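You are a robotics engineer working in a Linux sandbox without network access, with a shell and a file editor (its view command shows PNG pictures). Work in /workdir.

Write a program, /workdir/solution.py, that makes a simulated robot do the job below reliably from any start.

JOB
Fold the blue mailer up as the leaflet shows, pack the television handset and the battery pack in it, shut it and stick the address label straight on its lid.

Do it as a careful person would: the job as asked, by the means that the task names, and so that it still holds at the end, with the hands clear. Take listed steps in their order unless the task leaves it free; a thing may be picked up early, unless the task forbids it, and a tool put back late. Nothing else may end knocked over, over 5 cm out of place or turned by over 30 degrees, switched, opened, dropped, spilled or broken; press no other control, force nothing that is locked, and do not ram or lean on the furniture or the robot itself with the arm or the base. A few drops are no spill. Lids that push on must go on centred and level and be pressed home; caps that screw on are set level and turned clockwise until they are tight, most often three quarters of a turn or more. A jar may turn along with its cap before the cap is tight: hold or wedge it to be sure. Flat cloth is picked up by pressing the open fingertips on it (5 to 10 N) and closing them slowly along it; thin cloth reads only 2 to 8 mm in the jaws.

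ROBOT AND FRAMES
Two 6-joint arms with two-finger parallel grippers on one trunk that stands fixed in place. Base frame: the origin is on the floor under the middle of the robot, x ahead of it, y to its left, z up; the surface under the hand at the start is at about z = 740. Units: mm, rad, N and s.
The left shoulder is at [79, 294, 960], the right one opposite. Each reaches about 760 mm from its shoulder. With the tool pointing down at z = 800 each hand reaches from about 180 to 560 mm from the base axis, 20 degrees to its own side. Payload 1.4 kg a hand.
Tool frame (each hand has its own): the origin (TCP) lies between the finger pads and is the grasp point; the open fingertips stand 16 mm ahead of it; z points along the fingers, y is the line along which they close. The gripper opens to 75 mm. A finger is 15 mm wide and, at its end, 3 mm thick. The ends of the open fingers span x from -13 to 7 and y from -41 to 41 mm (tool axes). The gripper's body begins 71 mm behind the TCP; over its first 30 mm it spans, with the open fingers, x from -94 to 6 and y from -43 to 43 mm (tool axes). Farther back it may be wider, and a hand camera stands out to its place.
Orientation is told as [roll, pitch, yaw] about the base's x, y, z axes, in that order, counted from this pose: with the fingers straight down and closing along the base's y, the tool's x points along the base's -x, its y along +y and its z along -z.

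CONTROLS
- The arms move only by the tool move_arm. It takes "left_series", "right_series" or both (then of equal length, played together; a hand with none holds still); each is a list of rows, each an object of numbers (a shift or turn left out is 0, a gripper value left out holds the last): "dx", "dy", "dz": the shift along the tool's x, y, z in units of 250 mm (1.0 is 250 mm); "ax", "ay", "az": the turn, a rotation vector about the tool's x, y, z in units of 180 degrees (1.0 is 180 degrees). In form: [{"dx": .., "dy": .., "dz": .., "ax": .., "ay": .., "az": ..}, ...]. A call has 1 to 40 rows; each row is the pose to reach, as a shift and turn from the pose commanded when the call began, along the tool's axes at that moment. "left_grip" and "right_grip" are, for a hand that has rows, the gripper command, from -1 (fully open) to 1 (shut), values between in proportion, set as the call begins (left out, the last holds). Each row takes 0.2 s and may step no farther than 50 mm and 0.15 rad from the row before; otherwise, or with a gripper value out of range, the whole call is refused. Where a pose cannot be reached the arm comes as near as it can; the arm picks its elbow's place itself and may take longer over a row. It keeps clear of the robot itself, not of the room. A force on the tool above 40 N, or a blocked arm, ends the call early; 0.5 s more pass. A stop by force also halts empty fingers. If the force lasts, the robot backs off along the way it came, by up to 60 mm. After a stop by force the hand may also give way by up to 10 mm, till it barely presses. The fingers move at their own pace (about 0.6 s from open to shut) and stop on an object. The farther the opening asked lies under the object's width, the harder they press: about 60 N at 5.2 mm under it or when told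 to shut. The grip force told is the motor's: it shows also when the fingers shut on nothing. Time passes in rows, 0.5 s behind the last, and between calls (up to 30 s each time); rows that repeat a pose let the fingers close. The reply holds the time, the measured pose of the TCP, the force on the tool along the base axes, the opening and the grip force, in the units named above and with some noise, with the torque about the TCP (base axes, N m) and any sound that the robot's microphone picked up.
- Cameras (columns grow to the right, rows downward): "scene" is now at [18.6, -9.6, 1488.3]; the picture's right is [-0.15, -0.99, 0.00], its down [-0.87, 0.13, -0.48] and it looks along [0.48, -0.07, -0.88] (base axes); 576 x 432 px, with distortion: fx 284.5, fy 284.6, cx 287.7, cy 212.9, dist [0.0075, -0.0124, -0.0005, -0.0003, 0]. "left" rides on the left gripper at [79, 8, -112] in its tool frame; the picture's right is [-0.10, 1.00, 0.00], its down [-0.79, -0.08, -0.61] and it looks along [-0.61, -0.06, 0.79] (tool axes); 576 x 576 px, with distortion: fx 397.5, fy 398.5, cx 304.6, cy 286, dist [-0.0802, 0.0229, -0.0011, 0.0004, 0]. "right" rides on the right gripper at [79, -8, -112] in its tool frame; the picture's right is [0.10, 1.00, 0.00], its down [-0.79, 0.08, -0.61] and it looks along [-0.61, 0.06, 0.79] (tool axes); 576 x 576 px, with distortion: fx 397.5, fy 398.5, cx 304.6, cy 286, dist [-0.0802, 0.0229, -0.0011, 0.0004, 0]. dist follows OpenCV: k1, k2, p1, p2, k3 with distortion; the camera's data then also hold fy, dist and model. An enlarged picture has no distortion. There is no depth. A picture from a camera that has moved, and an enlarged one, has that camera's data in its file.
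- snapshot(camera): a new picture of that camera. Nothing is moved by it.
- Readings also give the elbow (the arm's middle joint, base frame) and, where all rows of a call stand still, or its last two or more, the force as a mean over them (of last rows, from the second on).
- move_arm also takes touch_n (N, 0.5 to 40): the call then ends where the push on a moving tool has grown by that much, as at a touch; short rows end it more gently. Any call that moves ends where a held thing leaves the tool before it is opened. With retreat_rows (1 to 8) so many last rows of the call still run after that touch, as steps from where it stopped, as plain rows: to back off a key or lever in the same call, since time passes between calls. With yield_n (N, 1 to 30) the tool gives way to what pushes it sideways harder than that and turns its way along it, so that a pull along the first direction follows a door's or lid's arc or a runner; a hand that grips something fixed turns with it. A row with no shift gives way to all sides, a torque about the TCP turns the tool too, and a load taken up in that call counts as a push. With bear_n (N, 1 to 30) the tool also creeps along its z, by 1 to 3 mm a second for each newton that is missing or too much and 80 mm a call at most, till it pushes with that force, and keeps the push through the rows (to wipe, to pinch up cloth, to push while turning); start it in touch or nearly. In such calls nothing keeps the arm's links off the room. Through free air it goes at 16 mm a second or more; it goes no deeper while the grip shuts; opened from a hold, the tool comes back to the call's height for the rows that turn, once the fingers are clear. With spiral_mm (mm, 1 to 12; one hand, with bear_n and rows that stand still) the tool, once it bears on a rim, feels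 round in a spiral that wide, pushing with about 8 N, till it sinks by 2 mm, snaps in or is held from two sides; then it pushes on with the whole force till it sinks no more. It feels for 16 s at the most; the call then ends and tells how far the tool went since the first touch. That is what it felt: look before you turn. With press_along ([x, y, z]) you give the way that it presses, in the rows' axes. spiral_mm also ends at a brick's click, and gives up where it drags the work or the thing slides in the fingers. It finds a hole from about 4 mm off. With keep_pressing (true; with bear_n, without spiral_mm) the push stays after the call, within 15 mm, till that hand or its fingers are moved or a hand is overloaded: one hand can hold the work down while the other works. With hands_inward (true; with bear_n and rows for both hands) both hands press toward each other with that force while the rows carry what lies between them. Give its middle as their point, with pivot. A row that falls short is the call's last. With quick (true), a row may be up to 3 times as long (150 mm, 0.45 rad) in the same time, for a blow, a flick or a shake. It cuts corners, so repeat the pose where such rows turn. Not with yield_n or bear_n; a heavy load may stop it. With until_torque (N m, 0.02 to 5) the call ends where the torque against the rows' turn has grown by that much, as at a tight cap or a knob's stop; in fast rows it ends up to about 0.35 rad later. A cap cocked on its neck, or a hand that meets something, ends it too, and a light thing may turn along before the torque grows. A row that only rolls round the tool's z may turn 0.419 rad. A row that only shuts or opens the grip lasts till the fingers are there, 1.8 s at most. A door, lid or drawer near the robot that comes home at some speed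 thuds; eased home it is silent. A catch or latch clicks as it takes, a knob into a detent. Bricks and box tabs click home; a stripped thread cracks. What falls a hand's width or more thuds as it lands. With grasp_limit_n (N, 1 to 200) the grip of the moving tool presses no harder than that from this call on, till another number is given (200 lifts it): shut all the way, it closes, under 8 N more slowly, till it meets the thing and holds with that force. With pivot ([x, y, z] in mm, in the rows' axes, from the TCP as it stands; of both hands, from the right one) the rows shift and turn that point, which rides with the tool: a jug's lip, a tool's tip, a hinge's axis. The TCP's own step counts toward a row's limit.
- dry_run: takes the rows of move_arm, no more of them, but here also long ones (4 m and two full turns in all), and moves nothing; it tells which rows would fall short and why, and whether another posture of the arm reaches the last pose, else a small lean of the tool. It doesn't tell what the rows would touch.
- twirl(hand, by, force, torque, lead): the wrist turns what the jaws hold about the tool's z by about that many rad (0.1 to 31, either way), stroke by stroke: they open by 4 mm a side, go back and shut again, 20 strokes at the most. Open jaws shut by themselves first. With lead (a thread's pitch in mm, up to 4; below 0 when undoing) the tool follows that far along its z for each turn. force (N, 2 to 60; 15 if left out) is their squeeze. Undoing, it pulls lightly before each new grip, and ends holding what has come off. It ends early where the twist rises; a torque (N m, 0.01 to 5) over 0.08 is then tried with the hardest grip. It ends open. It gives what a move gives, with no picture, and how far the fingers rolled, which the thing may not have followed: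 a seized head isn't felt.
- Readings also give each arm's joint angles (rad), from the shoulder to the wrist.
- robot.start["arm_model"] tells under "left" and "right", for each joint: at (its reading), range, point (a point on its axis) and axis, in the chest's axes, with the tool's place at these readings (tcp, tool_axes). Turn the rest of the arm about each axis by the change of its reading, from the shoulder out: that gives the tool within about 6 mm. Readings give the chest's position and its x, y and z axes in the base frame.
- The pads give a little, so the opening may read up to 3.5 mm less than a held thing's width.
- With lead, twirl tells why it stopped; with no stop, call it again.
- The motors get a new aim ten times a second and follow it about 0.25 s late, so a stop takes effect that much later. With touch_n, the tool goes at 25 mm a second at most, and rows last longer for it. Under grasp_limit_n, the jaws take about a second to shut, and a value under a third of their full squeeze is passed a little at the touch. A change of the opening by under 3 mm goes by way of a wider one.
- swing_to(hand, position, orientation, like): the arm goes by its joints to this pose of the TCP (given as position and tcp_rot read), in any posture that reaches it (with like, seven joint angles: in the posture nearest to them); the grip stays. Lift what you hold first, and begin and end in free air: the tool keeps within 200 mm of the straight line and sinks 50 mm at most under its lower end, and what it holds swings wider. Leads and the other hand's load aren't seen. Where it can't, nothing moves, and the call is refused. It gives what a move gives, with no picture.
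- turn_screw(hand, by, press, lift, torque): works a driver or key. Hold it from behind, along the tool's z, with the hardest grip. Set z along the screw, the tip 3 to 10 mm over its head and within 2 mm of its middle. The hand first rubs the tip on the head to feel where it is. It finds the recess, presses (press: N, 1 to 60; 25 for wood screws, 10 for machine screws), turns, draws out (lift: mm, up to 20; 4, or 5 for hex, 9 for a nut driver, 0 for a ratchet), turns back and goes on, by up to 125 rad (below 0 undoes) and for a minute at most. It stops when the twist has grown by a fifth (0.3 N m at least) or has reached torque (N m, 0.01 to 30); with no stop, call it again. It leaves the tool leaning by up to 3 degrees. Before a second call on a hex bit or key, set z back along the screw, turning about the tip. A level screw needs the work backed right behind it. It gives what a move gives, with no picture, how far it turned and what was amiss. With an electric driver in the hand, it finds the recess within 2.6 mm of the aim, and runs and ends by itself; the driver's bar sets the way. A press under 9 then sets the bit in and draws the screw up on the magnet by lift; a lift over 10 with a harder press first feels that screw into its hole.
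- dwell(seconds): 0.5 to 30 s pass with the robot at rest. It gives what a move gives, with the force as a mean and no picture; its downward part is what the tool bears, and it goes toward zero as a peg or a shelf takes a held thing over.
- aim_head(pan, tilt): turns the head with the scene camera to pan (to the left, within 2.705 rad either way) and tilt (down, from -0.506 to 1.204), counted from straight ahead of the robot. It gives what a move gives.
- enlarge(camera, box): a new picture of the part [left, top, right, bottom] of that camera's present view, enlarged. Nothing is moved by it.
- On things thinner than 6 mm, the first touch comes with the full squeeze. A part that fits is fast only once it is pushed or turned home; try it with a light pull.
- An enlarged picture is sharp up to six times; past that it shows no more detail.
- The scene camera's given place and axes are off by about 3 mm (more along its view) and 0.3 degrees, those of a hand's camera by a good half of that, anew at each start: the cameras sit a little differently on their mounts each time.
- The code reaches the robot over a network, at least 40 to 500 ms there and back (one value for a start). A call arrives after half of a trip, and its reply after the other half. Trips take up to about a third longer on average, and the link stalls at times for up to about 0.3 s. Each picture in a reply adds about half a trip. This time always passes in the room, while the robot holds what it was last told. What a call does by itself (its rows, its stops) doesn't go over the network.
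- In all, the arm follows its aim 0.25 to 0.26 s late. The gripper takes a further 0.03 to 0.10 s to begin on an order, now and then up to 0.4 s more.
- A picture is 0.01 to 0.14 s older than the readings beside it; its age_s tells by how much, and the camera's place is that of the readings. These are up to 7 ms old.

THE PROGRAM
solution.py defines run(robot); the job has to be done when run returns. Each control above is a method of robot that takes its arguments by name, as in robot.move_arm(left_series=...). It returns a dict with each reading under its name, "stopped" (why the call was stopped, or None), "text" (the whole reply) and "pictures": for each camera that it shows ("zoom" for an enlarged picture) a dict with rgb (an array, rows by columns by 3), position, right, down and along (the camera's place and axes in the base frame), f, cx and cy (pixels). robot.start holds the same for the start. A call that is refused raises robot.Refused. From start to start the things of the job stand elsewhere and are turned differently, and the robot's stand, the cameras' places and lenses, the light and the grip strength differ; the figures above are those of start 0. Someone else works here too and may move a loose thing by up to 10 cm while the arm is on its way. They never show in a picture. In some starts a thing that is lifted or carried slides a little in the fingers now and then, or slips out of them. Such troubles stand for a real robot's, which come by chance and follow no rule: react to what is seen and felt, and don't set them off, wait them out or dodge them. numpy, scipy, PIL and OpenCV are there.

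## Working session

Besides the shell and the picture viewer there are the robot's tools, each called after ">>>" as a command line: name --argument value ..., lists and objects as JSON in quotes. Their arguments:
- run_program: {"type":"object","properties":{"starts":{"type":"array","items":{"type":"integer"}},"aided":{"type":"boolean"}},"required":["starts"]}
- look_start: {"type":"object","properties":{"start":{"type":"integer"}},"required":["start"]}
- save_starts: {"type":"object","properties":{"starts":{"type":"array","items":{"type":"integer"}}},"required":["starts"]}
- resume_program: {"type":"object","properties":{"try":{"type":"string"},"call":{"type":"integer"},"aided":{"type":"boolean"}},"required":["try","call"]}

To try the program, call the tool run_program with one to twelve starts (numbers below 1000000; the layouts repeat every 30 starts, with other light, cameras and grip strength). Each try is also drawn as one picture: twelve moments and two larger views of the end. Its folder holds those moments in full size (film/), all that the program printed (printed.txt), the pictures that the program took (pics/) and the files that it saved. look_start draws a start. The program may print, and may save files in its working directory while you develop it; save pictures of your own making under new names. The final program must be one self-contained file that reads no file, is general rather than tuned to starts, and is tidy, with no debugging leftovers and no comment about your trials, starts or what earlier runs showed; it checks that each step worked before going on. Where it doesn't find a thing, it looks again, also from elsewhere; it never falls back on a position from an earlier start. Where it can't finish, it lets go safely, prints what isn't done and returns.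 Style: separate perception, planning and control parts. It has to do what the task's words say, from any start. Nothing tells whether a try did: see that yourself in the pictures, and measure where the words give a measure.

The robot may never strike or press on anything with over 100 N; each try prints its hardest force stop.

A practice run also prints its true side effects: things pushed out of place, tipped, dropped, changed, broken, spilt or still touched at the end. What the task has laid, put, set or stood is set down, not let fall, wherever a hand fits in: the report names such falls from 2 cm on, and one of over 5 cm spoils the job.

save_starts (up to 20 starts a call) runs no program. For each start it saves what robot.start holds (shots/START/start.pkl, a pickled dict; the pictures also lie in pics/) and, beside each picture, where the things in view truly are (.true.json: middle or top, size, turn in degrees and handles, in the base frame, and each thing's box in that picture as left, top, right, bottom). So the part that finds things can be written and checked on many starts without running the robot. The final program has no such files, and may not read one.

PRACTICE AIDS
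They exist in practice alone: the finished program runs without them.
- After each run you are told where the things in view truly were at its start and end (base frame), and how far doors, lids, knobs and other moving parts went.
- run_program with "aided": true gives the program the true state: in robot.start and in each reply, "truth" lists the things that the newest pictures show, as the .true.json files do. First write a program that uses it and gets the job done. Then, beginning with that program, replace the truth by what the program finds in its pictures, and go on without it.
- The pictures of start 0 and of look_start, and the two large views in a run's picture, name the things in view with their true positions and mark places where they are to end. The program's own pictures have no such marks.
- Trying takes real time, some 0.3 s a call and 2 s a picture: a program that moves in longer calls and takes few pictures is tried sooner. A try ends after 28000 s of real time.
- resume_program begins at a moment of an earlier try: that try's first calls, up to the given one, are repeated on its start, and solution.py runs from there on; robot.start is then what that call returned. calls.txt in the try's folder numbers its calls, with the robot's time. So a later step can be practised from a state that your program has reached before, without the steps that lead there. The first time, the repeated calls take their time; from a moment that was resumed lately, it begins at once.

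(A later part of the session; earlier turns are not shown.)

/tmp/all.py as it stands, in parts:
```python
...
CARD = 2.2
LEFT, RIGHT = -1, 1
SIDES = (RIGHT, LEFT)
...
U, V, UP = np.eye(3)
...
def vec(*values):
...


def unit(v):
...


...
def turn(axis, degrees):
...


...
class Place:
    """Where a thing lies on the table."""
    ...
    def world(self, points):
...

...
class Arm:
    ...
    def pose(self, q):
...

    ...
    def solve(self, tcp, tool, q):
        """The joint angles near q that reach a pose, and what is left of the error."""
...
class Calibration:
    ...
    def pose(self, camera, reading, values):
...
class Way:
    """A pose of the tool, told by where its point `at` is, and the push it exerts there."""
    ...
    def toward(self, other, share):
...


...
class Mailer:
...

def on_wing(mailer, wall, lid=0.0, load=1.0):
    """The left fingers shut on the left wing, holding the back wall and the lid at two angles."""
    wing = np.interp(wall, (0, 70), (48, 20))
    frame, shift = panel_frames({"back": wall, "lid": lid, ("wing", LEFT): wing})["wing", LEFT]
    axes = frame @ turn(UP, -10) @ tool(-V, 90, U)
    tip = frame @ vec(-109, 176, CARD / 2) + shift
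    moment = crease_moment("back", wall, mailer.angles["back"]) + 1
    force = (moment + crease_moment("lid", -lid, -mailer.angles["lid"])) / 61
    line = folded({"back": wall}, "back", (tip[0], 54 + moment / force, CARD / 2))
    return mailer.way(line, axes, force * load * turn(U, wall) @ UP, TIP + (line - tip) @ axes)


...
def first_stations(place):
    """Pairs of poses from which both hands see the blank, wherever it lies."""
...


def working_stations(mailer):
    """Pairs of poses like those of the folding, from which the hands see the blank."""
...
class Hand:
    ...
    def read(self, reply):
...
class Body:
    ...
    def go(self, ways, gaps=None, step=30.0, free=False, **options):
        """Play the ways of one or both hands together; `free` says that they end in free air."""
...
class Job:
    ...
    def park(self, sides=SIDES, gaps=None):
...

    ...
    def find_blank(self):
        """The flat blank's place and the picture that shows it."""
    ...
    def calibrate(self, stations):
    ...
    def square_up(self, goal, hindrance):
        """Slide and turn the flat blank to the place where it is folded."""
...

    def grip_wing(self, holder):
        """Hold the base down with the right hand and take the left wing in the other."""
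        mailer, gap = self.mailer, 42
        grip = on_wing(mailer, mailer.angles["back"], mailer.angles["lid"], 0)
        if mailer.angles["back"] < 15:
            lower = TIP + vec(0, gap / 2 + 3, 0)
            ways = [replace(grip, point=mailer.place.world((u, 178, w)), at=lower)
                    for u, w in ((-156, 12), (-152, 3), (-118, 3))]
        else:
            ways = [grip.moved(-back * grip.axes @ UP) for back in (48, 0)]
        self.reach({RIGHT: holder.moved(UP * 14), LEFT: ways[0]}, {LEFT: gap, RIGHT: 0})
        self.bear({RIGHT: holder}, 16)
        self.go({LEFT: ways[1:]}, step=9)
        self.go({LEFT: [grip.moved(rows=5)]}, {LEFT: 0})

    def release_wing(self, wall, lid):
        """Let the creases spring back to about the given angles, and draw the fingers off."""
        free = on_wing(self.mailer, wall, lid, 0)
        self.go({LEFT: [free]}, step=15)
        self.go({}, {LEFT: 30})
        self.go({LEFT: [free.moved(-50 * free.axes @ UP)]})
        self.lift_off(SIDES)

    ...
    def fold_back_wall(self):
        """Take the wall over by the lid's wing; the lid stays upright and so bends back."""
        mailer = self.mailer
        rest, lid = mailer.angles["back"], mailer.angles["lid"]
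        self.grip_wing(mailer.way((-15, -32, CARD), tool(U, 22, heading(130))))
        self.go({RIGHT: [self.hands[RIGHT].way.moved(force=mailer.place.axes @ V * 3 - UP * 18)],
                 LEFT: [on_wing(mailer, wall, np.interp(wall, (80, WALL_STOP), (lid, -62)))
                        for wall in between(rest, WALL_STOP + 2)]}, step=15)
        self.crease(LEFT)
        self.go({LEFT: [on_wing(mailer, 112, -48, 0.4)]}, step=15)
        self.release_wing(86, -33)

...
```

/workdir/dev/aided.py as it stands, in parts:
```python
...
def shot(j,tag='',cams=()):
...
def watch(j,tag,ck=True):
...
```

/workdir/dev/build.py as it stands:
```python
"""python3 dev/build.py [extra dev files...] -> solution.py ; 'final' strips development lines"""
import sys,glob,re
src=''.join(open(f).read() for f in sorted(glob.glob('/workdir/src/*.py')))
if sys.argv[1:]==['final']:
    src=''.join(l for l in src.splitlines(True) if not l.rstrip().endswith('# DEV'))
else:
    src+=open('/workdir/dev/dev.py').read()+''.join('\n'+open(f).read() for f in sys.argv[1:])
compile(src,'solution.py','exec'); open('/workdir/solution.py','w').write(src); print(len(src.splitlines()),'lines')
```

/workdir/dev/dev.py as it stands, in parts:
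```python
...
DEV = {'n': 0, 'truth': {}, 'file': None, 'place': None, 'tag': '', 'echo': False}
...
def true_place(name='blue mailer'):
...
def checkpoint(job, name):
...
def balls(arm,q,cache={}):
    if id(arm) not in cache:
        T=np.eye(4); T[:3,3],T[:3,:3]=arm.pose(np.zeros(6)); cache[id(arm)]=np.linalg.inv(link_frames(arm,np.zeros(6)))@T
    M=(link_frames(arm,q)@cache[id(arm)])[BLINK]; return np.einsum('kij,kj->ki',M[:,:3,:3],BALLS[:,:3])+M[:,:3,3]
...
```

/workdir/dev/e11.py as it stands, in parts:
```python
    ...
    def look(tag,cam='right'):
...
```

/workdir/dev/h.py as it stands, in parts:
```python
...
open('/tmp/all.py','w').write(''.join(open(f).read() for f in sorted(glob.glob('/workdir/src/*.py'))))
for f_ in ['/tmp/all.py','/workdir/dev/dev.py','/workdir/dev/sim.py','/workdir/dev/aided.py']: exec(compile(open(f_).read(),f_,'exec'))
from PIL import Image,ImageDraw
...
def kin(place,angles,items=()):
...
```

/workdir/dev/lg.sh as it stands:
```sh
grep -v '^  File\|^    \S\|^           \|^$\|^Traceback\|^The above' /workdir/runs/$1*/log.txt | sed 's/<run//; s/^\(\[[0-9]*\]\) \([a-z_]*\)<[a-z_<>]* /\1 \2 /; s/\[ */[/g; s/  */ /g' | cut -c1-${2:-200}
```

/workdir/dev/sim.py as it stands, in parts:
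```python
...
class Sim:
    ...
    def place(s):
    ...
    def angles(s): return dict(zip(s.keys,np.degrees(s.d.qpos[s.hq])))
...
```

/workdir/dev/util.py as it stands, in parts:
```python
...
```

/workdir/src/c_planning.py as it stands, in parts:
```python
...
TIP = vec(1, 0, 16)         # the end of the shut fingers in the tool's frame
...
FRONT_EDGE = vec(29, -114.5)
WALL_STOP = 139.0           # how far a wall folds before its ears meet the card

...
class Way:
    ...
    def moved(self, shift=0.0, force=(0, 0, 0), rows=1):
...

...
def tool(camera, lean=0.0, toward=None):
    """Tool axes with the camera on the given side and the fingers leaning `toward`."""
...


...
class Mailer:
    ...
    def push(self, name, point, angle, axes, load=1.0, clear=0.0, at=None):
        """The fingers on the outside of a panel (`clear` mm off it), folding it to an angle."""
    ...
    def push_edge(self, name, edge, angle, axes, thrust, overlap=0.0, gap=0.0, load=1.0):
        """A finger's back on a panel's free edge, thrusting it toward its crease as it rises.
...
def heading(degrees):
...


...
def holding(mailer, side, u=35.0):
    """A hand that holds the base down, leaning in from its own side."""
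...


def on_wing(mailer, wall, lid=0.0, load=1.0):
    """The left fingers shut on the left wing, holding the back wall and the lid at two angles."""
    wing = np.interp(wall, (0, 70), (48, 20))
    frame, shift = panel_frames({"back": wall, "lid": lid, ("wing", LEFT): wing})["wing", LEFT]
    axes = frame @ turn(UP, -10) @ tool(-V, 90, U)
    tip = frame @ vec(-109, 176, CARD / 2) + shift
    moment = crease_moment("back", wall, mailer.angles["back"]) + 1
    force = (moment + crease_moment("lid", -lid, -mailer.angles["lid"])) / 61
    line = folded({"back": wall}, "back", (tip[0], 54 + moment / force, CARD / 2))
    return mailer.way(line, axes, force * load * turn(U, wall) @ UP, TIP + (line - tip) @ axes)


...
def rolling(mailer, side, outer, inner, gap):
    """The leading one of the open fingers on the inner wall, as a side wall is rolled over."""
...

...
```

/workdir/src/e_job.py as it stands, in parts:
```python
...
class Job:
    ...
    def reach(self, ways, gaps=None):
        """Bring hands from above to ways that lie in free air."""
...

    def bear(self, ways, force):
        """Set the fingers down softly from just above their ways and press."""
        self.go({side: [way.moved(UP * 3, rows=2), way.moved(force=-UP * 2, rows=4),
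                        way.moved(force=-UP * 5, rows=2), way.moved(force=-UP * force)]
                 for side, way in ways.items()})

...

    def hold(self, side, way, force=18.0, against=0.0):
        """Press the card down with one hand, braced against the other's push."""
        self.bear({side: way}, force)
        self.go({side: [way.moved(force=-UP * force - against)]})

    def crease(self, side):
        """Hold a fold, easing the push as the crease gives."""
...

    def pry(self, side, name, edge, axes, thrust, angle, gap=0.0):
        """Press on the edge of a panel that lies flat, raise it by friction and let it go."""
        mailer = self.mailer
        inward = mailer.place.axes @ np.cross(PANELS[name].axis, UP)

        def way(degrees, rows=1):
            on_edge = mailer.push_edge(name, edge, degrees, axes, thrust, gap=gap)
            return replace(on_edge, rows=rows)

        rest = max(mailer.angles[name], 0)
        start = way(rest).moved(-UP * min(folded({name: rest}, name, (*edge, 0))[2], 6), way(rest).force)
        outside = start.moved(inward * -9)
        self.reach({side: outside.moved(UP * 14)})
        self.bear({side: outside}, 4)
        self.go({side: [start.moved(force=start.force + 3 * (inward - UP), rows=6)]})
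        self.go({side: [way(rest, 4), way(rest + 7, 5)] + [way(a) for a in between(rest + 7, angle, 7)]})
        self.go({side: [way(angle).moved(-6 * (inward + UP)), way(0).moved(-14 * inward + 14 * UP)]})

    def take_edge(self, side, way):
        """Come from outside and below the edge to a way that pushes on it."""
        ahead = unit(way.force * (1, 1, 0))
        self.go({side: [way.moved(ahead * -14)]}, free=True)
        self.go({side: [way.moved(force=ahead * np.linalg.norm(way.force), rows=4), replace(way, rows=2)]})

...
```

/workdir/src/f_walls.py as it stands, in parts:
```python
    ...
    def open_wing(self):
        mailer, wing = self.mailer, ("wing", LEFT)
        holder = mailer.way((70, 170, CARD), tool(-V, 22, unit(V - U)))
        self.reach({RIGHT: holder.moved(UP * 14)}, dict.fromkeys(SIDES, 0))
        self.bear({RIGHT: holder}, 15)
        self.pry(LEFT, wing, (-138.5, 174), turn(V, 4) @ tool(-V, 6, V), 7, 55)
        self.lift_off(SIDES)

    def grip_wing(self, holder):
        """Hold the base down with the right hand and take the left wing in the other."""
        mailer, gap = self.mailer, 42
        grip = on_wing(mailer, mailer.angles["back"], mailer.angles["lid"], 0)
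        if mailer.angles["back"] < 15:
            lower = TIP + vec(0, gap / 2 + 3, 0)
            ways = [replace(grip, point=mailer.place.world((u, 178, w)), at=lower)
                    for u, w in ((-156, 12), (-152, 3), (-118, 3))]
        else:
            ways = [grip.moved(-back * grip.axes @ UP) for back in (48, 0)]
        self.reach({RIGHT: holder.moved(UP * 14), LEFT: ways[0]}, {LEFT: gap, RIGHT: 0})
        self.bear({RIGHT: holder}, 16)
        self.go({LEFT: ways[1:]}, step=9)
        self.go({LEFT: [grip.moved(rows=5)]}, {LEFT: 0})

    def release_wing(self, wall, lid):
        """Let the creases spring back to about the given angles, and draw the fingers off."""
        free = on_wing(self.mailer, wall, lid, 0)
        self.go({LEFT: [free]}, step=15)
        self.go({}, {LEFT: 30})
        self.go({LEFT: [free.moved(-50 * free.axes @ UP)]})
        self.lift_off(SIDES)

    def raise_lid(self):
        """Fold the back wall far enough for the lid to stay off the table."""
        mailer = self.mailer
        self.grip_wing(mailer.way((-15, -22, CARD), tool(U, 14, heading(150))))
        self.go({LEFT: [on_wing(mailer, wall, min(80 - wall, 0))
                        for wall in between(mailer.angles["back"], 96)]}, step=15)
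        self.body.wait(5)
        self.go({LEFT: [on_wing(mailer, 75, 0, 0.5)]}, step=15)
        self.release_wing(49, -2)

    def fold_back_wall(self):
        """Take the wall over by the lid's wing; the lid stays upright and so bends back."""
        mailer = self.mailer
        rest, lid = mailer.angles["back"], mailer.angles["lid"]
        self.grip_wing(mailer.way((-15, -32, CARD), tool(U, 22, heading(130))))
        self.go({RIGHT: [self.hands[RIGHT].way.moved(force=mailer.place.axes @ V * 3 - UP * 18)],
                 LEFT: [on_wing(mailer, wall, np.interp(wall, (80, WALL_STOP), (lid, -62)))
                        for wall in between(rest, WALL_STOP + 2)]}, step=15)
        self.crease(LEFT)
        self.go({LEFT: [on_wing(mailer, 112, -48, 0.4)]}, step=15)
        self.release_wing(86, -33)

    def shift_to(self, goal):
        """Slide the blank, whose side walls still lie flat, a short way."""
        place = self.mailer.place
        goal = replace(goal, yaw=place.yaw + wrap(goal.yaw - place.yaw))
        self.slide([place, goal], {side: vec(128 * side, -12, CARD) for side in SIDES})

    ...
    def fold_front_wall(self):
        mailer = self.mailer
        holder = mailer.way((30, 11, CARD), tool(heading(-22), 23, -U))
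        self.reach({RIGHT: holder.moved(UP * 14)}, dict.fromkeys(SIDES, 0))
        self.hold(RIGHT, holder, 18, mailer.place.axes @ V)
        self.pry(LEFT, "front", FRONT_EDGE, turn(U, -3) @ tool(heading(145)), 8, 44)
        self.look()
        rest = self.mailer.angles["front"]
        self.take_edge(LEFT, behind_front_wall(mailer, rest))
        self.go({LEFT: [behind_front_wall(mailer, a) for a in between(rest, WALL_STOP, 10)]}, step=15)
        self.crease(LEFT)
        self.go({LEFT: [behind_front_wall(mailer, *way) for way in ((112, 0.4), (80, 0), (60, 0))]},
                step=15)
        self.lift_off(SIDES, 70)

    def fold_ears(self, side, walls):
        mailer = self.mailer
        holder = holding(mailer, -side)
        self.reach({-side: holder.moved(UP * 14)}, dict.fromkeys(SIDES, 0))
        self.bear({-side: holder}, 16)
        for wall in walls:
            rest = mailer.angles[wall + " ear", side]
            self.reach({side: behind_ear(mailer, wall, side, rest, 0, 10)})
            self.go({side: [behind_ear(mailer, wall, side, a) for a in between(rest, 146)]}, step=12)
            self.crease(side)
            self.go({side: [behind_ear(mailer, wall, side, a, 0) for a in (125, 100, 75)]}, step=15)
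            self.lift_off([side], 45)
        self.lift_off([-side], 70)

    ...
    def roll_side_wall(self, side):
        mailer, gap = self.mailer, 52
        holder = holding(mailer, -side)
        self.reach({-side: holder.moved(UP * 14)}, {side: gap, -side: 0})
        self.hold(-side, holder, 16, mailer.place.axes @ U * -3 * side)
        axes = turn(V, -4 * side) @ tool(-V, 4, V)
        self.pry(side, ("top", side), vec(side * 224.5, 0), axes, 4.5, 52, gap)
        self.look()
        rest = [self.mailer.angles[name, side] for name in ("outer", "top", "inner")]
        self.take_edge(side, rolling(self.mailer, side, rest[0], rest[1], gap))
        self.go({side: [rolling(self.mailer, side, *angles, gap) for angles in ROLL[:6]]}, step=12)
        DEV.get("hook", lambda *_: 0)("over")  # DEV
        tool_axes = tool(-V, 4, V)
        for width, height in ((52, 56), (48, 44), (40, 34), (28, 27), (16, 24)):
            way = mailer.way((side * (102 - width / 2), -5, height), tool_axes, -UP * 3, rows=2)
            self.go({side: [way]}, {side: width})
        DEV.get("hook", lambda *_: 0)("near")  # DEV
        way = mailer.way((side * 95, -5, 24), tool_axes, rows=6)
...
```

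```bash
cd /workdir && cat dev/r1.py; cat dev/a5.py; sh dev/lg.sh 032 200 | head -70; cat /tmp/t4.py
```

```text
@guarded
def run(robot):
    take_truth(robot.start); j=Job(robot)
    j.park(gaps={1:OPEN,-1:OPEN}); j.find_blank(); log('found',j.mailer.place,true_place())
    j.eyes.scene(np.array([(x,y,740.) for x in(190,720) for y in(-600,600)]))
    j.eyes.hand(LEFT); j.eyes.hand(RIGHT)
    j.calibrate(first_stations(j.mailer.place)); log('placed',j.mailer.place,true_place())
    p=j.mailer.place; m=Mailer(Place(max(p.x,330),max(p.y,-40),-90),{})
    j.calibrate(working_stations(m)); log('placed',j.mailer.place,true_place())
    j.go({s:[Way(vec(200,-420*s,985),TOOL_DOWN)] for s in SIDES},{1:0,-1:0},step=45); j.eyes.scene(); j.eyes.hand(LEFT); j.eyes.hand(RIGHT)
    c=j.eyes.calibration; pickle.dump((c.values,c.places,[(i,k,r,tuple(s)[1:],vars(s.place),w) for i,k,r,s,w in c.sightings],DEV['truth']),open('cal.pkl','wb'))
exec(open('/workdir/dev/util.py').read())
ims=[]
for s in range(20):
    c=loadpic(f'/workdir/shots/{s}/pics/000_scene.png')
    im=rectify(c,(0,0),-90,(-700,700),(50,950),0.28,740)
    P=lambda x,y:(int((700-y)*0.28),int((950-x)*0.28))
    for x in(200,400,600,800): cv2.line(im,P(x,700),P(x,-700),(255,255,0),1)
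    for y in(-400,-200,0,200,400): cv2.line(im,P(50,y),P(950,y),(255,255,0),1)
    cv2.putText(im,str(s),(3,18),0,0.7,(255,0,0),2); ims.append(im[:252,:392])
Image.fromarray(np.vstack([np.hstack(ims[k:k+4]) for k in range(0,20,4)])).save('/workdir/pics/s.png')
for s in range(20):
    T={t['name']:t for f in('scene','left','right') for t in json.load(open(f'/workdir/shots/{s}/pics/000_{f}.true.json'))['things']}
    print(s,*[f"{n[:6]} {T[n]['centre'][:2]} {T[n]['yaw']}" for n in('blue mailer','television handset','battery pack','address label') if n in T],[n for n in T if not n.startswith(('blue','tele','batt','addr'))])
restored right [-0.7 0.3 -0.2]
restored left [-1.2 -0.5 -0.2]
[47] reach t=83 |r[69 166 15] F[-1 1 2] g0 |l[-323 -46 244] F[1 -2 -1] g0 box(301,7,-88,t0)
[48] bear t=86 |r[71 166 3] F[0 0 18] g0 box(301,7,-88,t0)
[49] reach t=88 |l[-148 173 15] F[0 3 2] g0 box(301,7,-88,t0)
[50] bear t=91 |l[-150 170 -2] F[-2 -2 6] g0 box(301,7,-88,t0)
[51] pry t=93 |l[-137 171 -1] F[-11 -1 3] g0 box(301,7,-88,t0)
[52] pry t=98 |l[-117 172 41] F[-8 -4 3] g0 box(301,7,-88,t0) Lw=55
[53] pry t=99 |l[-156 173 13] F[2 3 -1] g0 box(301,7,-88,t0) Lw=25
[54] lift_off t=101 |r[68 169 55] F[2 -3 -1] g0 |l[-156 175 63] F[0 -1 -2] g0 box(301,7,-88,t0) Lw=25
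## wing box(301,7,-88,t0) Lw=25
[56] checkpoint t=103 box(301,7,-88,t0) Lw=25
=== checkpoint wing at call 56
[57] reach t=107 |r[-15 -33 16] F[0 0 1] g0 |l[-138 178 27] F[-1 0 2] g42 box(301,7,-88,t0) Lw=25
[58] bear t=110 |r[-12 -35 5] F[1 -1 21] g0 box(301,7,-88,t0) Lw=25
[59] fold_back_wall t=112 |l[-100 175 18] F[-2 -4 1] g42 box(301,7,-88,t0) Lw=25
[60] fold_back_wall t=114 |l[-101 176 19] F[0 5 -1] g2 box(301,7,-88,t0) Lw=47
[61] fold_back_wall t=119 |r[-8 -6 5] F[0 -13 23] g0 |l[-102 118 110] F[-3 3 2] g2 box(319,2,-89,t0) B=53 L=21 Lw=20
TRUNK left [353.6 117. 771.8] -16
TRUNK left [348.7 116.7 763.5] -27
[62] fold_back_wall t=122 |r[-12 -38 5] F[0 -5 22] g0 |l[-108 -13 93] F[-8 4 18] g2 box(319,2,-89,t0) B=145 L=-63 Lbe=-21 Lw=19
[63] fold_back_wall t=135 |l[-109 -17 82] F[-2 5 10] g2 box(319,2,-89,t0) B=159 L=-80 Rbe=-73 Lbe=-73 Lw=21
[64] fold_back_wall t=137 |l[-108 88 111] F[0 -4 0] g2 box(319,2,-89,t0) B=83 L=-35 Rbe=-73 Lbe=-41 Lw=20
[65] fold_back_wall t=139 |l[-108 87 112] F[0 1 -1] g30 box(319,2,-89,t0) B=83 L=-39 Rbe=-73 Lbe=-41 Lw=20
[66] fold_back_wall t=140 |l[-155 87 132] F[1 0 -2] g30 box(319,2,-89,t0) B=83 L=-39 Rbe=-41 Lbe=-41 Lw=20
[67] lift_off t=142 |r[-15 -36 57] F[0 0 -2] g0 |l[-155 90 184] F[1 -1 -2] g30 box(319,2,-89,t0) B=83 L=-39 Rbe=-41 Lbe=-41 Lw=20
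[68] watch t=146 |r[231 -38 128] F[-2 -1 0] g0 |l[-229 -40 130] F[1 0 2] g30 box(319,2,-89,t0) B=83 L=-39 Rbe=-41 Lbe=-41 Lw=20
## back box(319,2,-89,t0) B=83 L=-39 Rbe=-41 Lbe=-41 Lw=20
[72] checkpoint t=148 box(319,2,-89,t0) B=83 L=-39 Rbe=-41 Lbe=-41 Lw=20
=== checkpoint back at call 72
[73] reach t=152 |r[36 9 15] F[1 1 2] g0 |l[-230 -36 129] F[0 0 1] g0 box(319,2,-89,t0) B=83 L=-39 Rbe=-41 Lbe=-41 Lw=20
[74] bear t=156 |r[41 6 3] F[1 -1 24] g0 box(319,2,-89,t0) B=83 L=-39 Rbe=-41 Lbe=-41 Lw=20
[75] hold t=157 |r[43 2 2] F[0 2 25] g0 box(319,2,-89,t0) B=83 L=-39 Rbe=-41 Lbe=-41 Lw=20
TRUNK left [200.5 42.6 784.5] -3
TRUNK left [200.5 42.3 754. ] -27
[76] reach t=161 |l[-37 -125 42] F[0 0 2] g0
 > left hand out of reach, approached as far as the arm can: row 19 (row 19: the arm would meet the robot's body; short by 25.0 mm and 0.0 rad) box(319,2,-89,t0) B=83 L=-39 Rbe=-41 Lbe=-41 Lw=20
Refused: it found no way there; nothing moved
 ~^^^^^^^
_path>.Setback: the left hand does not reach its place
real time 138
exec(open('/workdir/dev/h.py').read())
import sys
DEV['quiet']+=('lift_off','hold')
sim=Sim(Place(301,7,-88),[]); j=Job(sim); j.park(gaps={1:0,-1:0}); sim.rec=True
sim.set_angles({('wing',LEFT):22}); sim.run(.5,None); j.look()
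j.fold_back_wall(); j.look()
sim=Sim(Place(405,17,-90),[]); j=Job(sim); j.park(gaps={1:0,-1:0}); sim.rec=True
sim.set_angles({'back':84,'lid':-35,('wing',LEFT):22}); sim.run(.5,None); j.look()
j.fold_front_wall(); j.look(); keep(sim,j,'front')
for s in (LEFT,): j.fold_ears(s,('front','back')); j.look()
```

>>> look_start --start 19

```text
t: 0.0
left_position: [293.5, 157.8, 1001.8]
left_tcp_rot: [-0.01, 0.0, -0.002]
left_wrist_force: [0.1, 0.3, -0.7]
left_torque: [-0.01, -0.01, -0.02]
left_finger_gap: 74.9
left_grasp_force: 0.0
left_joint angles: [0.469, 0.15, 0.0, 1.576, 1.41, 1.562, 0.468]
left_elbow: [113.4, 273.5, 1221.8]
right_position: [316.1, -103.7, 957.6]
right_tcp_rot: [0.01, 0.0, 0.005]
right_wrist_force: [0.0, 0.2, 0.6]
right_torque: [0.02, -0.01, 0.0]
right_finger_gap: 74.8
right_grasp_force: 0.0
right_joint angles: [0.576, 0.328, 0.0, 1.531, 1.276, 1.562, 0.571]
right_elbow: [146.1, -243.3, 1211.1]
chest position: [0.1, -0.0, 959.9]
chest axes: [[1.0, 0.0, 0.0], [0.0, 1.0, 0.0], [0.0, 0.0, 1.0]]
head pan, tilt: [0.024, 1.054]
pictures: runs/038_start19/pics/000_scene.png, runs/038_start19/pics/000_right.png, runs/038_start19/pics/000_left.png
```

View /workdir/runs/038_start19/pics/000_scene.png

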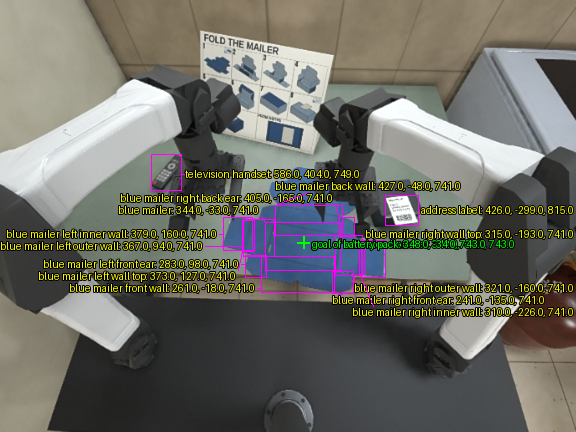

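```bash
cd /workdir && python3 - <<'E'
import re
def sub(f,a,b,n=1):
    s=open(f).read(); assert a in s,(f,a); open(f,'w').write(s.replace(a,b) if n==0 else s.replace(a,b,n))
P='src/c_planning.py'; W='src/f_walls.py'; J='src/e_job.py'
sub(P,'''    """The left fingers shut on the left wing, holding the back wall and the lid at two angles."""''','''    """The right fingers shut on the right wing, holding the back wall and the lid at two angles."""''')
sub(P,'''("wing", LEFT): wing})["wing", LEFT]
    axes = frame @ turn(UP, -10) @ tool(-V, 90, U)
    tip = frame @ vec(-109, 176, CARD / 2) + shift''','''("wing", RIGHT): wing})["wing", RIGHT]
    axes = frame @ turn(UP, 10) @ tool(-V, 90, -U)
    tip = frame @ vec(109, 176, CARD / 2) + shift''')
sub(P,'WALL_STOP = 139.0 ','''FLAT_PLACE = Place(305, 70, -90)    # where the flat blank is clear of the trunk and the leaflet
WORK_PLACE = Place(405, 70, -90)    # where the mailer is folded once its lid is off the table
WALL_STOP = 139.0 ''')
sub(W,'''        mailer, wing = self.mailer, ("wing", LEFT)
        holder = mailer.way((70, 170, CARD), tool(-V, 22, unit(V - U)))
        self.reach({RIGHT: holder.moved(UP * 14)}, dict.fromkeys(SIDES, 0))
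        self.bear({RIGHT: holder}, 15)
        self.pry(LEFT, wing, (-138.5, 174), turn(V, 4) @ tool(-V, 6, V), 7, 55)
''','''        holder = self.mailer.way((-70, 170, CARD), tool(-V, 22, unit(V + U)), -UP * 15)
        self.pry(RIGHT, ("wing", RIGHT), (138.5, 174), turn(V, -4) @ tool(-V, 6, V), 7, 55, holder)
''')
sub(W,'Hold the base down with the right hand and take the left wing in the other.','Hold the base down with the left hand and take the right wing in the other.')
sub(W,'lower = TIP + vec(0, gap / 2 + 3, 0)','lower = TIP - vec(0, gap / 2 + 3, 0)')
sub(W,'((-156, 12), (-152, 3), (-118, 3))','((156, 12), (152, 3), (118, 3))')
sub(W,'''        self.reach({RIGHT: holder.moved(UP * 14), LEFT: ways[0]}, {LEFT: gap, RIGHT: 0})
        self.bear({RIGHT: holder}, 16)
        self.go({LEFT: ways[1:]}, step=9)
        self.go({LEFT: [grip.moved(rows=5)]}, {LEFT: 0})''','''        self.reach({LEFT: holder.moved(UP * 14), RIGHT: ways[0]}, {RIGHT: gap, LEFT: 0})
        self.bear({LEFT: holder}, 16)
        self.go({RIGHT: ways[1:]}, step=9)
        self.go({RIGHT: [grip.moved(rows=5)]}, {RIGHT: 0})''')
s=open(W).read(); a=s.index('    def release_wing'); b=s.index('    def shift_to')
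t=s[a:b].replace('LEFT','@@').replace('RIGHT','LEFT').replace('@@','RIGHT').replace('(-15, -22, CARD), tool(U, 14, heading(150))','(15, -22, CARD), tool(-U, 14, heading(30))').replace('(-15, -32, CARD), tool(U, 22, heading(130))','(15, -32, CARD), tool(-U, 22, heading(50))')
open(W,'w').write(s[:a]+t+s[b:])
sub(W,'''        holder = mailer.way((30, 11, CARD), tool(heading(-22), 23, -U))
        self.reach({RIGHT: holder.moved(UP * 14)}, dict.fromkeys(SIDES, 0))
        self.hold(RIGHT, holder, 18, mailer.place.axes @ V)
        self.pry(LEFT, "front", FRONT_EDGE, turn(U, -3) @ tool(heading(145)), 8, 44)
''','''        holder = mailer.way((36, 11, CARD), tool(heading(-22), 26, -U), (0, -1, -18))
        self.pry(LEFT, "front", FRONT_EDGE, turn(U, -3) @ tool(heading(145)), 8, 44, holder)
''')
sub(W,'''        holder = holding(mailer, -side)
        self.reach({-side: holder.moved(UP * 14)}, {side: gap, -side: 0})
        self.hold(-side, holder, 16, mailer.place.axes @ U * -3 * side)
        axes = turn(V, -4 * side) @ tool(-V, 4, V)
        self.pry(side, ("top", side), vec(side * 224.5, 0), axes, 4.5, 52, gap)
        self.look()
''','''        holder = holding(mailer, -side).moved(force=mailer.place.axes @ vec(3 * side, 0, -16))
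        axes = turn(V, -4 * side) @ tool(-V, 4, V)
        self.pry(side, ("top", side), vec(side * 224.5, 0), axes, 4.5, 52, holder)
        self.look()
''')
sub(W,'''        self.take_edge(side, rolling(self.mailer, side, rest[0], rest[1], gap))''','''        self.take_edge(side, rolling(self.mailer, side, rest[0], rest[1], gap), gap)''')
sub(J,'''    def hold(self, side, way, force=18.0, against=0.0):
        """Press the card down with one hand, braced against the other's push."""
        self.bear({side: way}, force)
        self.go({side: [way.moved(force=-UP * force - against)]})

''','')
sub(J,'''    def bear(self, ways, force):
        """Set the fingers down softly from just above their ways and press."""
        self.go({side: [way.moved(UP * 3, rows=2), way.moved(force=-UP * 2, rows=4),
                        way.moved(force=-UP * 5, rows=2), way.moved(force=-UP * force)]
                 for side, way in ways.items()})''','''    def bear(self, ways, force=None):
        """Set the fingers down softly from just above their ways and press."""
        self.go({side: [way.moved(UP * 3, rows=2), way.moved(force=-UP * 2, rows=4),
                        way.moved(force=-UP * 4, rows=2), way.moved(force=-UP * force) if force else way]
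                 for side, way in ways.items()})''')
sub(J,'thrust, angle, gap=0.0):','thrust, angle, holder):')
sub(J,'''            on_edge = mailer.push_edge(name, edge, degrees, axes, thrust, gap=gap)
            return replace(on_edge, rows=rows)''','''            return replace(mailer.push_edge(name, edge, degrees, axes, thrust), rows=rows)''')
sub(J,'''        outside = start.moved(inward * -9)
        self.reach({side: outside.moved(UP * 14)})
        self.bear({side: outside}, 4)
''','''        down = {side: start.moved(inward * -9, -UP * 4), -side: holder}
        self.reach({hand: way.moved(UP * 14) for hand, way in down.items()}, dict.fromkeys(SIDES, 0))
        self.bear(down)
''')
sub(J,'''    def take_edge(self, side, way):''','''    def take_edge(self, side, way, gap=0.0):''')
sub(J,'''self.go({side: [way.moved(ahead * -14)]}, free=True)''','''self.go({side: [way.moved(ahead * -14)]}, {side: gap}, free=True)''')
E
cat > /tmp/k.py <<'E'
exec(open('/workdir/dev/h.py').read())
DEV['quiet']=('',)
for d in ((0,0,0),(8,8,3),(-8,-8,-3),(8,-8,-3)):
    P=Place(305+d[0],70+d[1],-90+d[2]); Q=replace(P,x=P.x+100)
    print(P); sim,j=kin(P,{}); j.open_wing(); sim,j=kin(P,{('wing',RIGHT):22}); j.raise_lid(); print('shift'); j.shift_to(WORK_PLACE)
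    print('back'); sim,j=kin(Q,{'back':49,'lid':-2,('wing',RIGHT):22}); j.fold_back_wall()
    print('front'); sim,j=kin(Q,{'back':84,'lid':-34,'front':18}); j.fold_front_wall()
    sim,j=kin(Q,{'back':84,'lid':-34,'front':86})
    for s in SIDES: print('ears',s); j.fold_ears(s,('front','back'))
    for s in SIDES: print('roll',s); j.roll_side_wall(s)
E
python3 /tmp/k.py 2>&1 | grep -v '^\[' | tail -60
```

```text
Place(x=305, y=70, yaw=-90)
shift
back
front
   NEAR {'left trunk': (8, 1)}
ears 1
ears -1
   NEAR {'arms': (2, 4, '4[-118,0,-165]>2[-173,-79,-72]')}
roll 1
roll -1
Place(x=313, y=78, yaw=-87)
Traceback (most recent call last):
  File "/tmp/k.py", line 5, in <module>
    print(P); sim,j=kin(P,{}); j.open_wing(); sim,j=kin(P,{('wing',RIGHT):22}); j.raise_lid(); print('shift'); j.shift_to(WORK_PLACE)
                                                                                ~~~~~~~~~~~^^
  File "/tmp/all.py", line 1236, in raise_lid
    self.grip_wing(mailer.way((15, -22, CARD), tool(-U, 14, heading(30))))
    ~~~~~~~~~~~~~~^^^^^^^^^^^^^^^^^^^^^^^^^^^^^^^^^^^^^^^^^^^^^^^^^^^^^^^^
  File "/tmp/all.py", line 1220, in grip_wing
    self.reach({LEFT: holder.moved(UP * 14), RIGHT: ways[0]}, {RIGHT: gap, LEFT: 0})
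    ~~~~~~~~~~^^^^^^^^^^^^^^^^^^^^^^^^^^^^^^^^^^^^^^^^^^^^^^^^^^^^^^^^^^^^^^^^^^^^^^
  File "/tmp/all.py", line 1088, in reach
    self.go(tracks, gaps, step=45, free=True)
    ~~~~~~~^^^^^^^^^^^^^^^^^^^^^^^^^^^^^^^^^^
  File "/tmp/all.py", line 962, in go
    rows = self._rows(self._interpolated(ways, step))
  File "<string>", line 33, in rows
  File "/tmp/all.py", line 1019, in _rows
    plans = {side: self.hands[side].plan(track) for side, track in ways.items()}
                   ~~~~~~~~~~~~~~~~~~~~~^^^^^^^
  File "/tmp/all.py", line 923, in plan
    raise Setback(f"the {self.name} hand does not reach {way.point.round()}")
Setback: the right hand does not reach [498. -70. 815.]
```

```bash
cd /workdir && cat > /tmp/sub.py <<'E'
def sub(f,a,b,n=1):
    f={'G':'a_geometry','B':'b_perception','P':'c_planning','C':'d_control','J':'e_job','W':'f_walls'}.get(f,f); f=f if '/' in f else f'/workdir/src/{f}.py'
    s=open(f).read(); assert a in s,(f,a); open(f,'w').write(s.replace(a,b) if n==0 else s.replace(a,b,n))
def between_(f,a,b,new):
    f={'G':'a_geometry','B':'b_perception','P':'c_planning','C':'d_control','J':'e_job','W':'f_walls'}.get(f,f); f=f if '/' in f else f'/workdir/src/{f}.py'
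    s=open(f).read(); i=s.index(a); k=s.index(b,i+1) if b else len(s); open(f,'w').write(s[:i]+new+s[k:])
E
cp /tmp/sub.py dev/sub.py; python3 - <<'E'
exec(open('/workdir/dev/sub.py').read())
sub('P','def on_wing(mailer, wall, lid=0.0, load=1.0):','def on_wing(mailer, wall, lid=0.0, load=1.0, twist=0.0):')
sub('P','turn(UP, 10) @','turn(UP, twist) @')
sub('W','def grip_wing(self, holder):','def grip_wing(self, holder, twist=0.0):')
sub('W','mailer.angles["lid"], 0)','mailer.angles["lid"], 0, twist)')
sub('W','def release_wing(self, wall, lid):','def release_wing(self, wall, lid, twist=0.0):')
sub('W','on_wing(self.mailer, wall, lid, 0)','on_wing(self.mailer, wall, lid, 0, twist)')
sub('W','tool(-U, 22, heading(50))))','tool(-U, 22, heading(50))), twist)')
sub('W','rest, lid = mailer.angles["back"], mailer.angles["lid"]','rest, lid, twist = mailer.angles["back"], mailer.angles["lid"], 10')
sub('W','(lid, -62)))','(lid, -62)), 1, twist)')
sub('W','on_wing(mailer, 112, -48, 0.4)','on_wing(mailer, 112, -48, 0.4, twist)')
sub('W','self.release_wing(86, -33)','self.release_wing(86, -33, twist)')
E
cat >> dev/h.py <<'E'
def scan(tag,angles,f,places):
    """plan a step without physics at several places; print the worst margins"""
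    global log
    old=log; out=[]
    for P in places:
        near={}
        def log(*a):
            if str(a[0]).strip()=='NEAR':
                for k,v in a[1].items():
                    if v[0]<near.get(k,(99,))[0]: near[k]=v
        try: sim,j=kin(Place(*P),angles); f(j); r=''
        except Setback as e: r=str(e)[4:]
        out.append(f"{P}: {r} "+' '.join(f'{k}={v[0]}'+(v[2] if len(v)>2 else '') for k,v in near.items()))
    log=old; print(tag,' | '.join(out))
E
cat > /tmp/k.py <<'E'
exec(open('/workdir/dev/h.py').read())
X=lambda *xs:[(x,70,-90) for x in xs]
scan('wing',{},lambda j:j.open_wing(),X(285,305,325,345))
scan('lid',{('wing',RIGHT):22},lambda j:j.raise_lid(),X(275,290,305,320,335,350))
scan('back',{'back':45,'lid':0,('wing',RIGHT):22},lambda j:j.fold_back_wall(),X(325,340,355,370,385,400,415))
scan('front',{'back':84,'lid':-34,'front':18},lambda j:j.fold_front_wall(),X(385,400,415,430,445,460))
for s in SIDES:
  scan(f'ears{s}',{'back':84,'lid':-34,'front':86},lambda j:j.fold_ears(s,('front','back')),X(370,385,400,415,430,445,460))
  scan(f'roll{s}',{'back':84,'lid':-34,'front':86},lambda j:j.roll_side_wall(s),X(370,385,400,415,430,445,460))
E
python3 /tmp/k.py 2>&1 | grep -v '^\[' | tail -60
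```

```text
wing (285, 70, -90):   | (305, 70, -90):   | (325, 70, -90):   | (345, 70, -90): right hand does not reach [519. -78. 815.] 
lid (275, 70, -90): right hand does not reach [337. -38. 799.] left trunk=-5 | (290, 70, -90): right hand does not reach [352. -38. 799.]  | (305, 70, -90): right hand does not reach [367. -38. 799.]  | (320, 70, -90): right hand does not reach [369. -38. 790.]  | (335, 70, -90):   | (350, 70, -90):  
back (325, 70, -90):  right trunk=-10 | (340, 70, -90):  right trunk=4 | (355, 70, -90):   | (370, 70, -90):   | (385, 70, -90):   | (400, 70, -90):   | (415, 70, -90):  
front (385, 70, -90):  left trunk=-12 | (400, 70, -90):  left trunk=3 | (415, 70, -90):   | (430, 70, -90):   | (445, 70, -90):   | (460, 70, -90):  
ears1 (370, 70, -90):   | (385, 70, -90):   | (400, 70, -90):   | (415, 70, -90):   | (430, 70, -90):   | (445, 70, -90):   | (460, 70, -90):  
roll1 (370, 70, -90):   | (385, 70, -90):   | (400, 70, -90):   | (415, 70, -90):   | (430, 70, -90):  arms=-395[-44,-3,-216]>5[-20,-16,-60] | (445, 70, -90):   | (460, 70, -90):  
ears-1 (370, 70, -90):   | (385, 70, -90):   | (400, 70, -90):   | (415, 70, -90):   | (430, 70, -90):   | (445, 70, -90):   | (460, 70, -90):  
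roll-1 (370, 70, -90):   | (385, 70, -90):   | (400, 70, -90):  arms=-35[-44,-3,-216]>5[-44,-3,-216] | (415, 70, -90):  arms=74[-118,0,-165]>2[-173,-79,-72] | (430, 70, -90):  arms=-405[-44,-3,-216]>4[-118,-8,-197] | (445, 70, -90):  arms=-415[-44,-3,-216]>4[-118,-8,-197] | (460, 70, -90):  arms=-35[-44,-3,-216]>5[-44,-3,-216]
```

```bash
cd /workdir && cat > /tmp/k2.py <<'E'
exec(open('/workdir/dev/h.py').read())
DEV['quiet']=()
sim,j=kin(Place(430,70,-90),{'back':84,'lid':-34,'front':86}); j.roll_side_wall(LEFT)
arm=j.hands[RIGHT].arm
for x in (305,):
  for tw in (0,4,7,10):
    m=Mailer(Place(x,70,-90),{'back':0,'lid':0}); q=arm.home; o=[]
    for wall in (0,20,40,60,80,96):
        w=on_wing(m,wall,min(80-wall,0),1,tw)
        for s_ in (.3,.6,1): ww=Way(*arm.pose(q),at=np.zeros(3)).toward(w,s_); q,e=arm.solve(ww.tcp,ww.axes,q)
        o.append(f'{wall}:{np.degrees(q).round().astype(int)} e{e:.0f}')
    print(tw,*o)
E
python3 /tmp/k2.py 2>&1 | cut -c1-260
```

```text
[1] park<kin t=0 |r[ 250 -330  245] F[ 2  2 -3] g75 |l[250 330 245] F[ 7 -1  5] g75 box(430,70,-90,t0)
[2] aided_look<kin F=86 B=84 L=-34
[3] reach<pry t=0 |r[35  0 16] F[-1  3  3] g75 |l[-236    0   14] F[-1  2  3] g75
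[4] bear<pry t=0 |r[35  0  2] F[ 2  3 19] g75 |l[-236    0    0] F[-1  2  7] g75
[5] pry<roll_side_wall t=0 |l[-227    0    0] F[-9  0  6] g75
[6] pry<roll_side_wall t=0 |l[-203    0   52] F[-6 -2 -1] g75
[7] pry<roll_side_wall t=0 |l[-241    0   14] F[1 2 3] g75
[8] aided_look<roll_side_wall
[9] take_edge<roll_side_wall t=0 |l[-271   -4  -17] F[1 3 3] g75
[10] take_edge<roll_side_wall t=0 |l[-257   -4  -17] F[-3  5  1] g75
[11] roll_side_wall<<module> t=0 |l[-79  -5  65] F[0 3 6] g75
[12] roll_side_wall<<module> t=0 |l[-76  -5  56] F[0 3 6] g75
[13] roll_side_wall<<module> t=0 |l[-78  -5  44] F[1 2 6] g75
[14] roll_side_wall<<module> t=0 |l[-82  -5  34] F[2 2 6] g75
[15] roll_side_wall<<module> t=0 |l[-88  -5  27] F[2 2 6] g75
[16] roll_side_wall<<module> t=0 |l[-94  -5  24] F[2 3 6] g75
[17] roll_side_wall<<module> t=0
[18] roll_side_wall<<module> t=0
   NEAR {'arms': (6, 3, '4[-118,0,-165]>2[-173,-79,-72]')}
[19] lift_off<roll_side_wall t=0 |r[35  0 72] F[ 2 -2 -3] g75 |l[-95  -5  94] F[ 0 -2 -4] g75
0 0:[17 61 73 31 50 23] e0 20:[ 17  43 103  -2  48  22] e0 40:[ 17  34 124 -33  45  19] e0 60:[ 17  32 140 -63  40  13] e0 80:[ 19  35 152 -88  39   5] e13 96:[ 21  35 156 -88  40   5] e24
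4 0:[17 65 64 41 49 20] e0 20:[17 45 97  7 47 18] e0 40:[ 17  34 120 -23  44  15] e0 60:[ 17  29 137 -51  39   9] e0 80:[ 20  29 151 -79  39   0] e0 96:[ 21  28 155 -82  41   1] e0
7 0:[17 70 55 49 48 17] e0 20:[17 48 92 14 46 15] e0 40:[ 17  34 116 -15  43  12] e0 60:[ 18  27 134 -42  39   5] e0 80:[ 20  25 150 -69  40  -3] e0 96:[ 21  24 154 -72  41  -2] e0
10 0:[17 75 45 58 47 14] e0 20:[17 50 87 21 45 13] e0 40:[ 17  35 112  -8  42   8] e0 60:[ 18  26 132 -34  39   2] e0 80:[ 21  22 149 -60  41  -6] e0 96:[ 22  20 153 -62  42  -6] e0
```

```bash
cd /workdir && python3 - <<'E'
exec(open('/workdir/dev/sub.py').read())
sub('/workdir/dev/dev.py',"    if id(arm) not in cache:","    key=arm.points[0,1]>0\n    if key not in cache:")
sub('/workdir/dev/dev.py',"cache[id(arm)]","cache[key]",0)
sub('P','def on_wing(mailer, wall, lid=0.0, load=1.0, twist=0.0):','def on_wing(mailer, wall, lid=0.0, load=1.0):')
sub('P','turn(UP, twist) @','turn(UP, 8) @')
sub('W',', twist=0.0):','):',0)
sub('W','rest, lid, twist = mailer.angles["back"], mailer.angles["lid"], 10','rest, lid = mailer.angles["back"], mailer.angles["lid"]')
sub('W',', 1, twist)',')'); sub('W',', twist)',')',0)
sub('W','''mailer.place.world((u, 178, w)), at=lower)
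                    for u, w in ((156, 12), (152, 3), (118, 3))]''','''mailer.place.world(point), at=lower)
                    for point in ((160, 155, 45), (156, 178, 12), (152, 178, 3), (118, 178, 3))]''')
sub('W','''        self.bear({LEFT: holder}, 16)
        self.go({RIGHT: ways[1:]}, step=9)''','''        self.bear({LEFT: holder}, 16)
        self.go({RIGHT: ways[1:]}, step=10)''')
sub('/workdir/dev/h.py',"(v[2] if len(v)>2","(' '+v[2] if len(v)>2")
E
python3 /tmp/k.py 2>&1 | grep -v '^\[' | tail -60
```

```text
wing (285, 70, -90):   | (305, 70, -90):   | (325, 70, -90):   | (345, 70, -90): right hand does not reach [519. -78. 815.] 
lid (275, 70, -90):  left trunk=-5 | (290, 70, -90):   | (305, 70, -90):   | (320, 70, -90):   | (335, 70, -90): right hand does not reach [449. -33. 747.]  | (350, 70, -90): right hand does not reach [523. -87. 759.] 
back (325, 70, -90):  right trunk=-9 | (340, 70, -90):  right trunk=5 | (355, 70, -90):   | (370, 70, -90):   | (385, 70, -90):   | (400, 70, -90):   | (415, 70, -90):  
front (385, 70, -90):  left trunk=-12 | (400, 70, -90):  left trunk=3 | (415, 70, -90):   | (430, 70, -90):   | (445, 70, -90):   | (460, 70, -90):  
ears1 (370, 70, -90):   | (385, 70, -90):   | (400, 70, -90):   | (415, 70, -90):   | (430, 70, -90):   | (445, 70, -90):   | (460, 70, -90):  
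roll1 (370, 70, -90):   | (385, 70, -90):   | (400, 70, -90):   | (415, 70, -90):   | (430, 70, -90):   | (445, 70, -90):   | (460, 70, -90):  
ears-1 (370, 70, -90):   | (385, 70, -90):   | (400, 70, -90):   | (415, 70, -90):   | (430, 70, -90):   | (445, 70, -90):   | (460, 70, -90):  
roll-1 (370, 70, -90):   | (385, 70, -90):   | (400, 70, -90):  arms=8 5[-54,-4,-30]>2[-173,-79,-72] | (415, 70, -90):  arms=7 4[-118,0,-165]>2[-173,-79,-72] | (430, 70, -90):  arms=6 4[-118,0,-165]>2[-173,-79,-72] | (445, 70, -90):  arms=-1 4[-118,0,-165]>2[-173,-79,-72] | (460, 70, -90):  arms=-6 4[-118,0,-165]>2[-173,-79,-72]
```

```bash
cd /workdir && python3 - <<'E'
exec(open('/workdir/dev/sub.py').read())
sub('P','FLAT_PLACE = Place(305,','FLAT_PLACE = Place(300,'); sub('P','WORK_PLACE = Place(405,','WORK_PLACE = Place(412,')
E
cat > dev/r2.py <<'E'
@guarded
def run(robot):
    DEV['quiet']=('scene','hand','park','checkpoint','lift_off','bear','watch','calibrate','reach')
    j=Job(robot); j.park(gaps={1:0,-1:0}); j.find_blank(); log('found',j.mailer.place,true_place())
    j.calibrate(first_stations(j.mailer.place))
    j.square_up(FLAT_PLACE,(np.zeros((76,136)),vec(100,-680),10.0))
    j.calibrate(working_stations(j.mailer)); p,t=j.mailer.place,true_place(); j.bias=(p.x-t.x,p.y-t.y,p.yaw-t.yaw); log('bias',j.bias,p); checkpoint(j,'flat')
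    j.open_wing(); shot(j,'wing')
    j.raise_lid()
    if watch(j,'lid0',False)['back']<35: return
    j.shift_to(WORK_PLACE)
    watch(j,'lid')
    j.fold_back_wall()
    if watch(j,'back')['back']<70: return
    j.fold_front_wall()
    if watch(j,'front')['front']<70: return
    for s in (LEFT,RIGHT): j.fold_ears(s,('front','back'))
    A=watch(j,'ears')
    if min(A[w+' ear',s] for w in('front','back') for s in SIDES)<70: return
    DEV['hook']=lambda tag: shot(j,tag,(RIGHT,LEFT))
    j.roll_side_wall(LEFT); watch(j,'sideL')
E
python3 dev/build.py dev/aided.py dev/r2.py
```

```text
1460 lines
```

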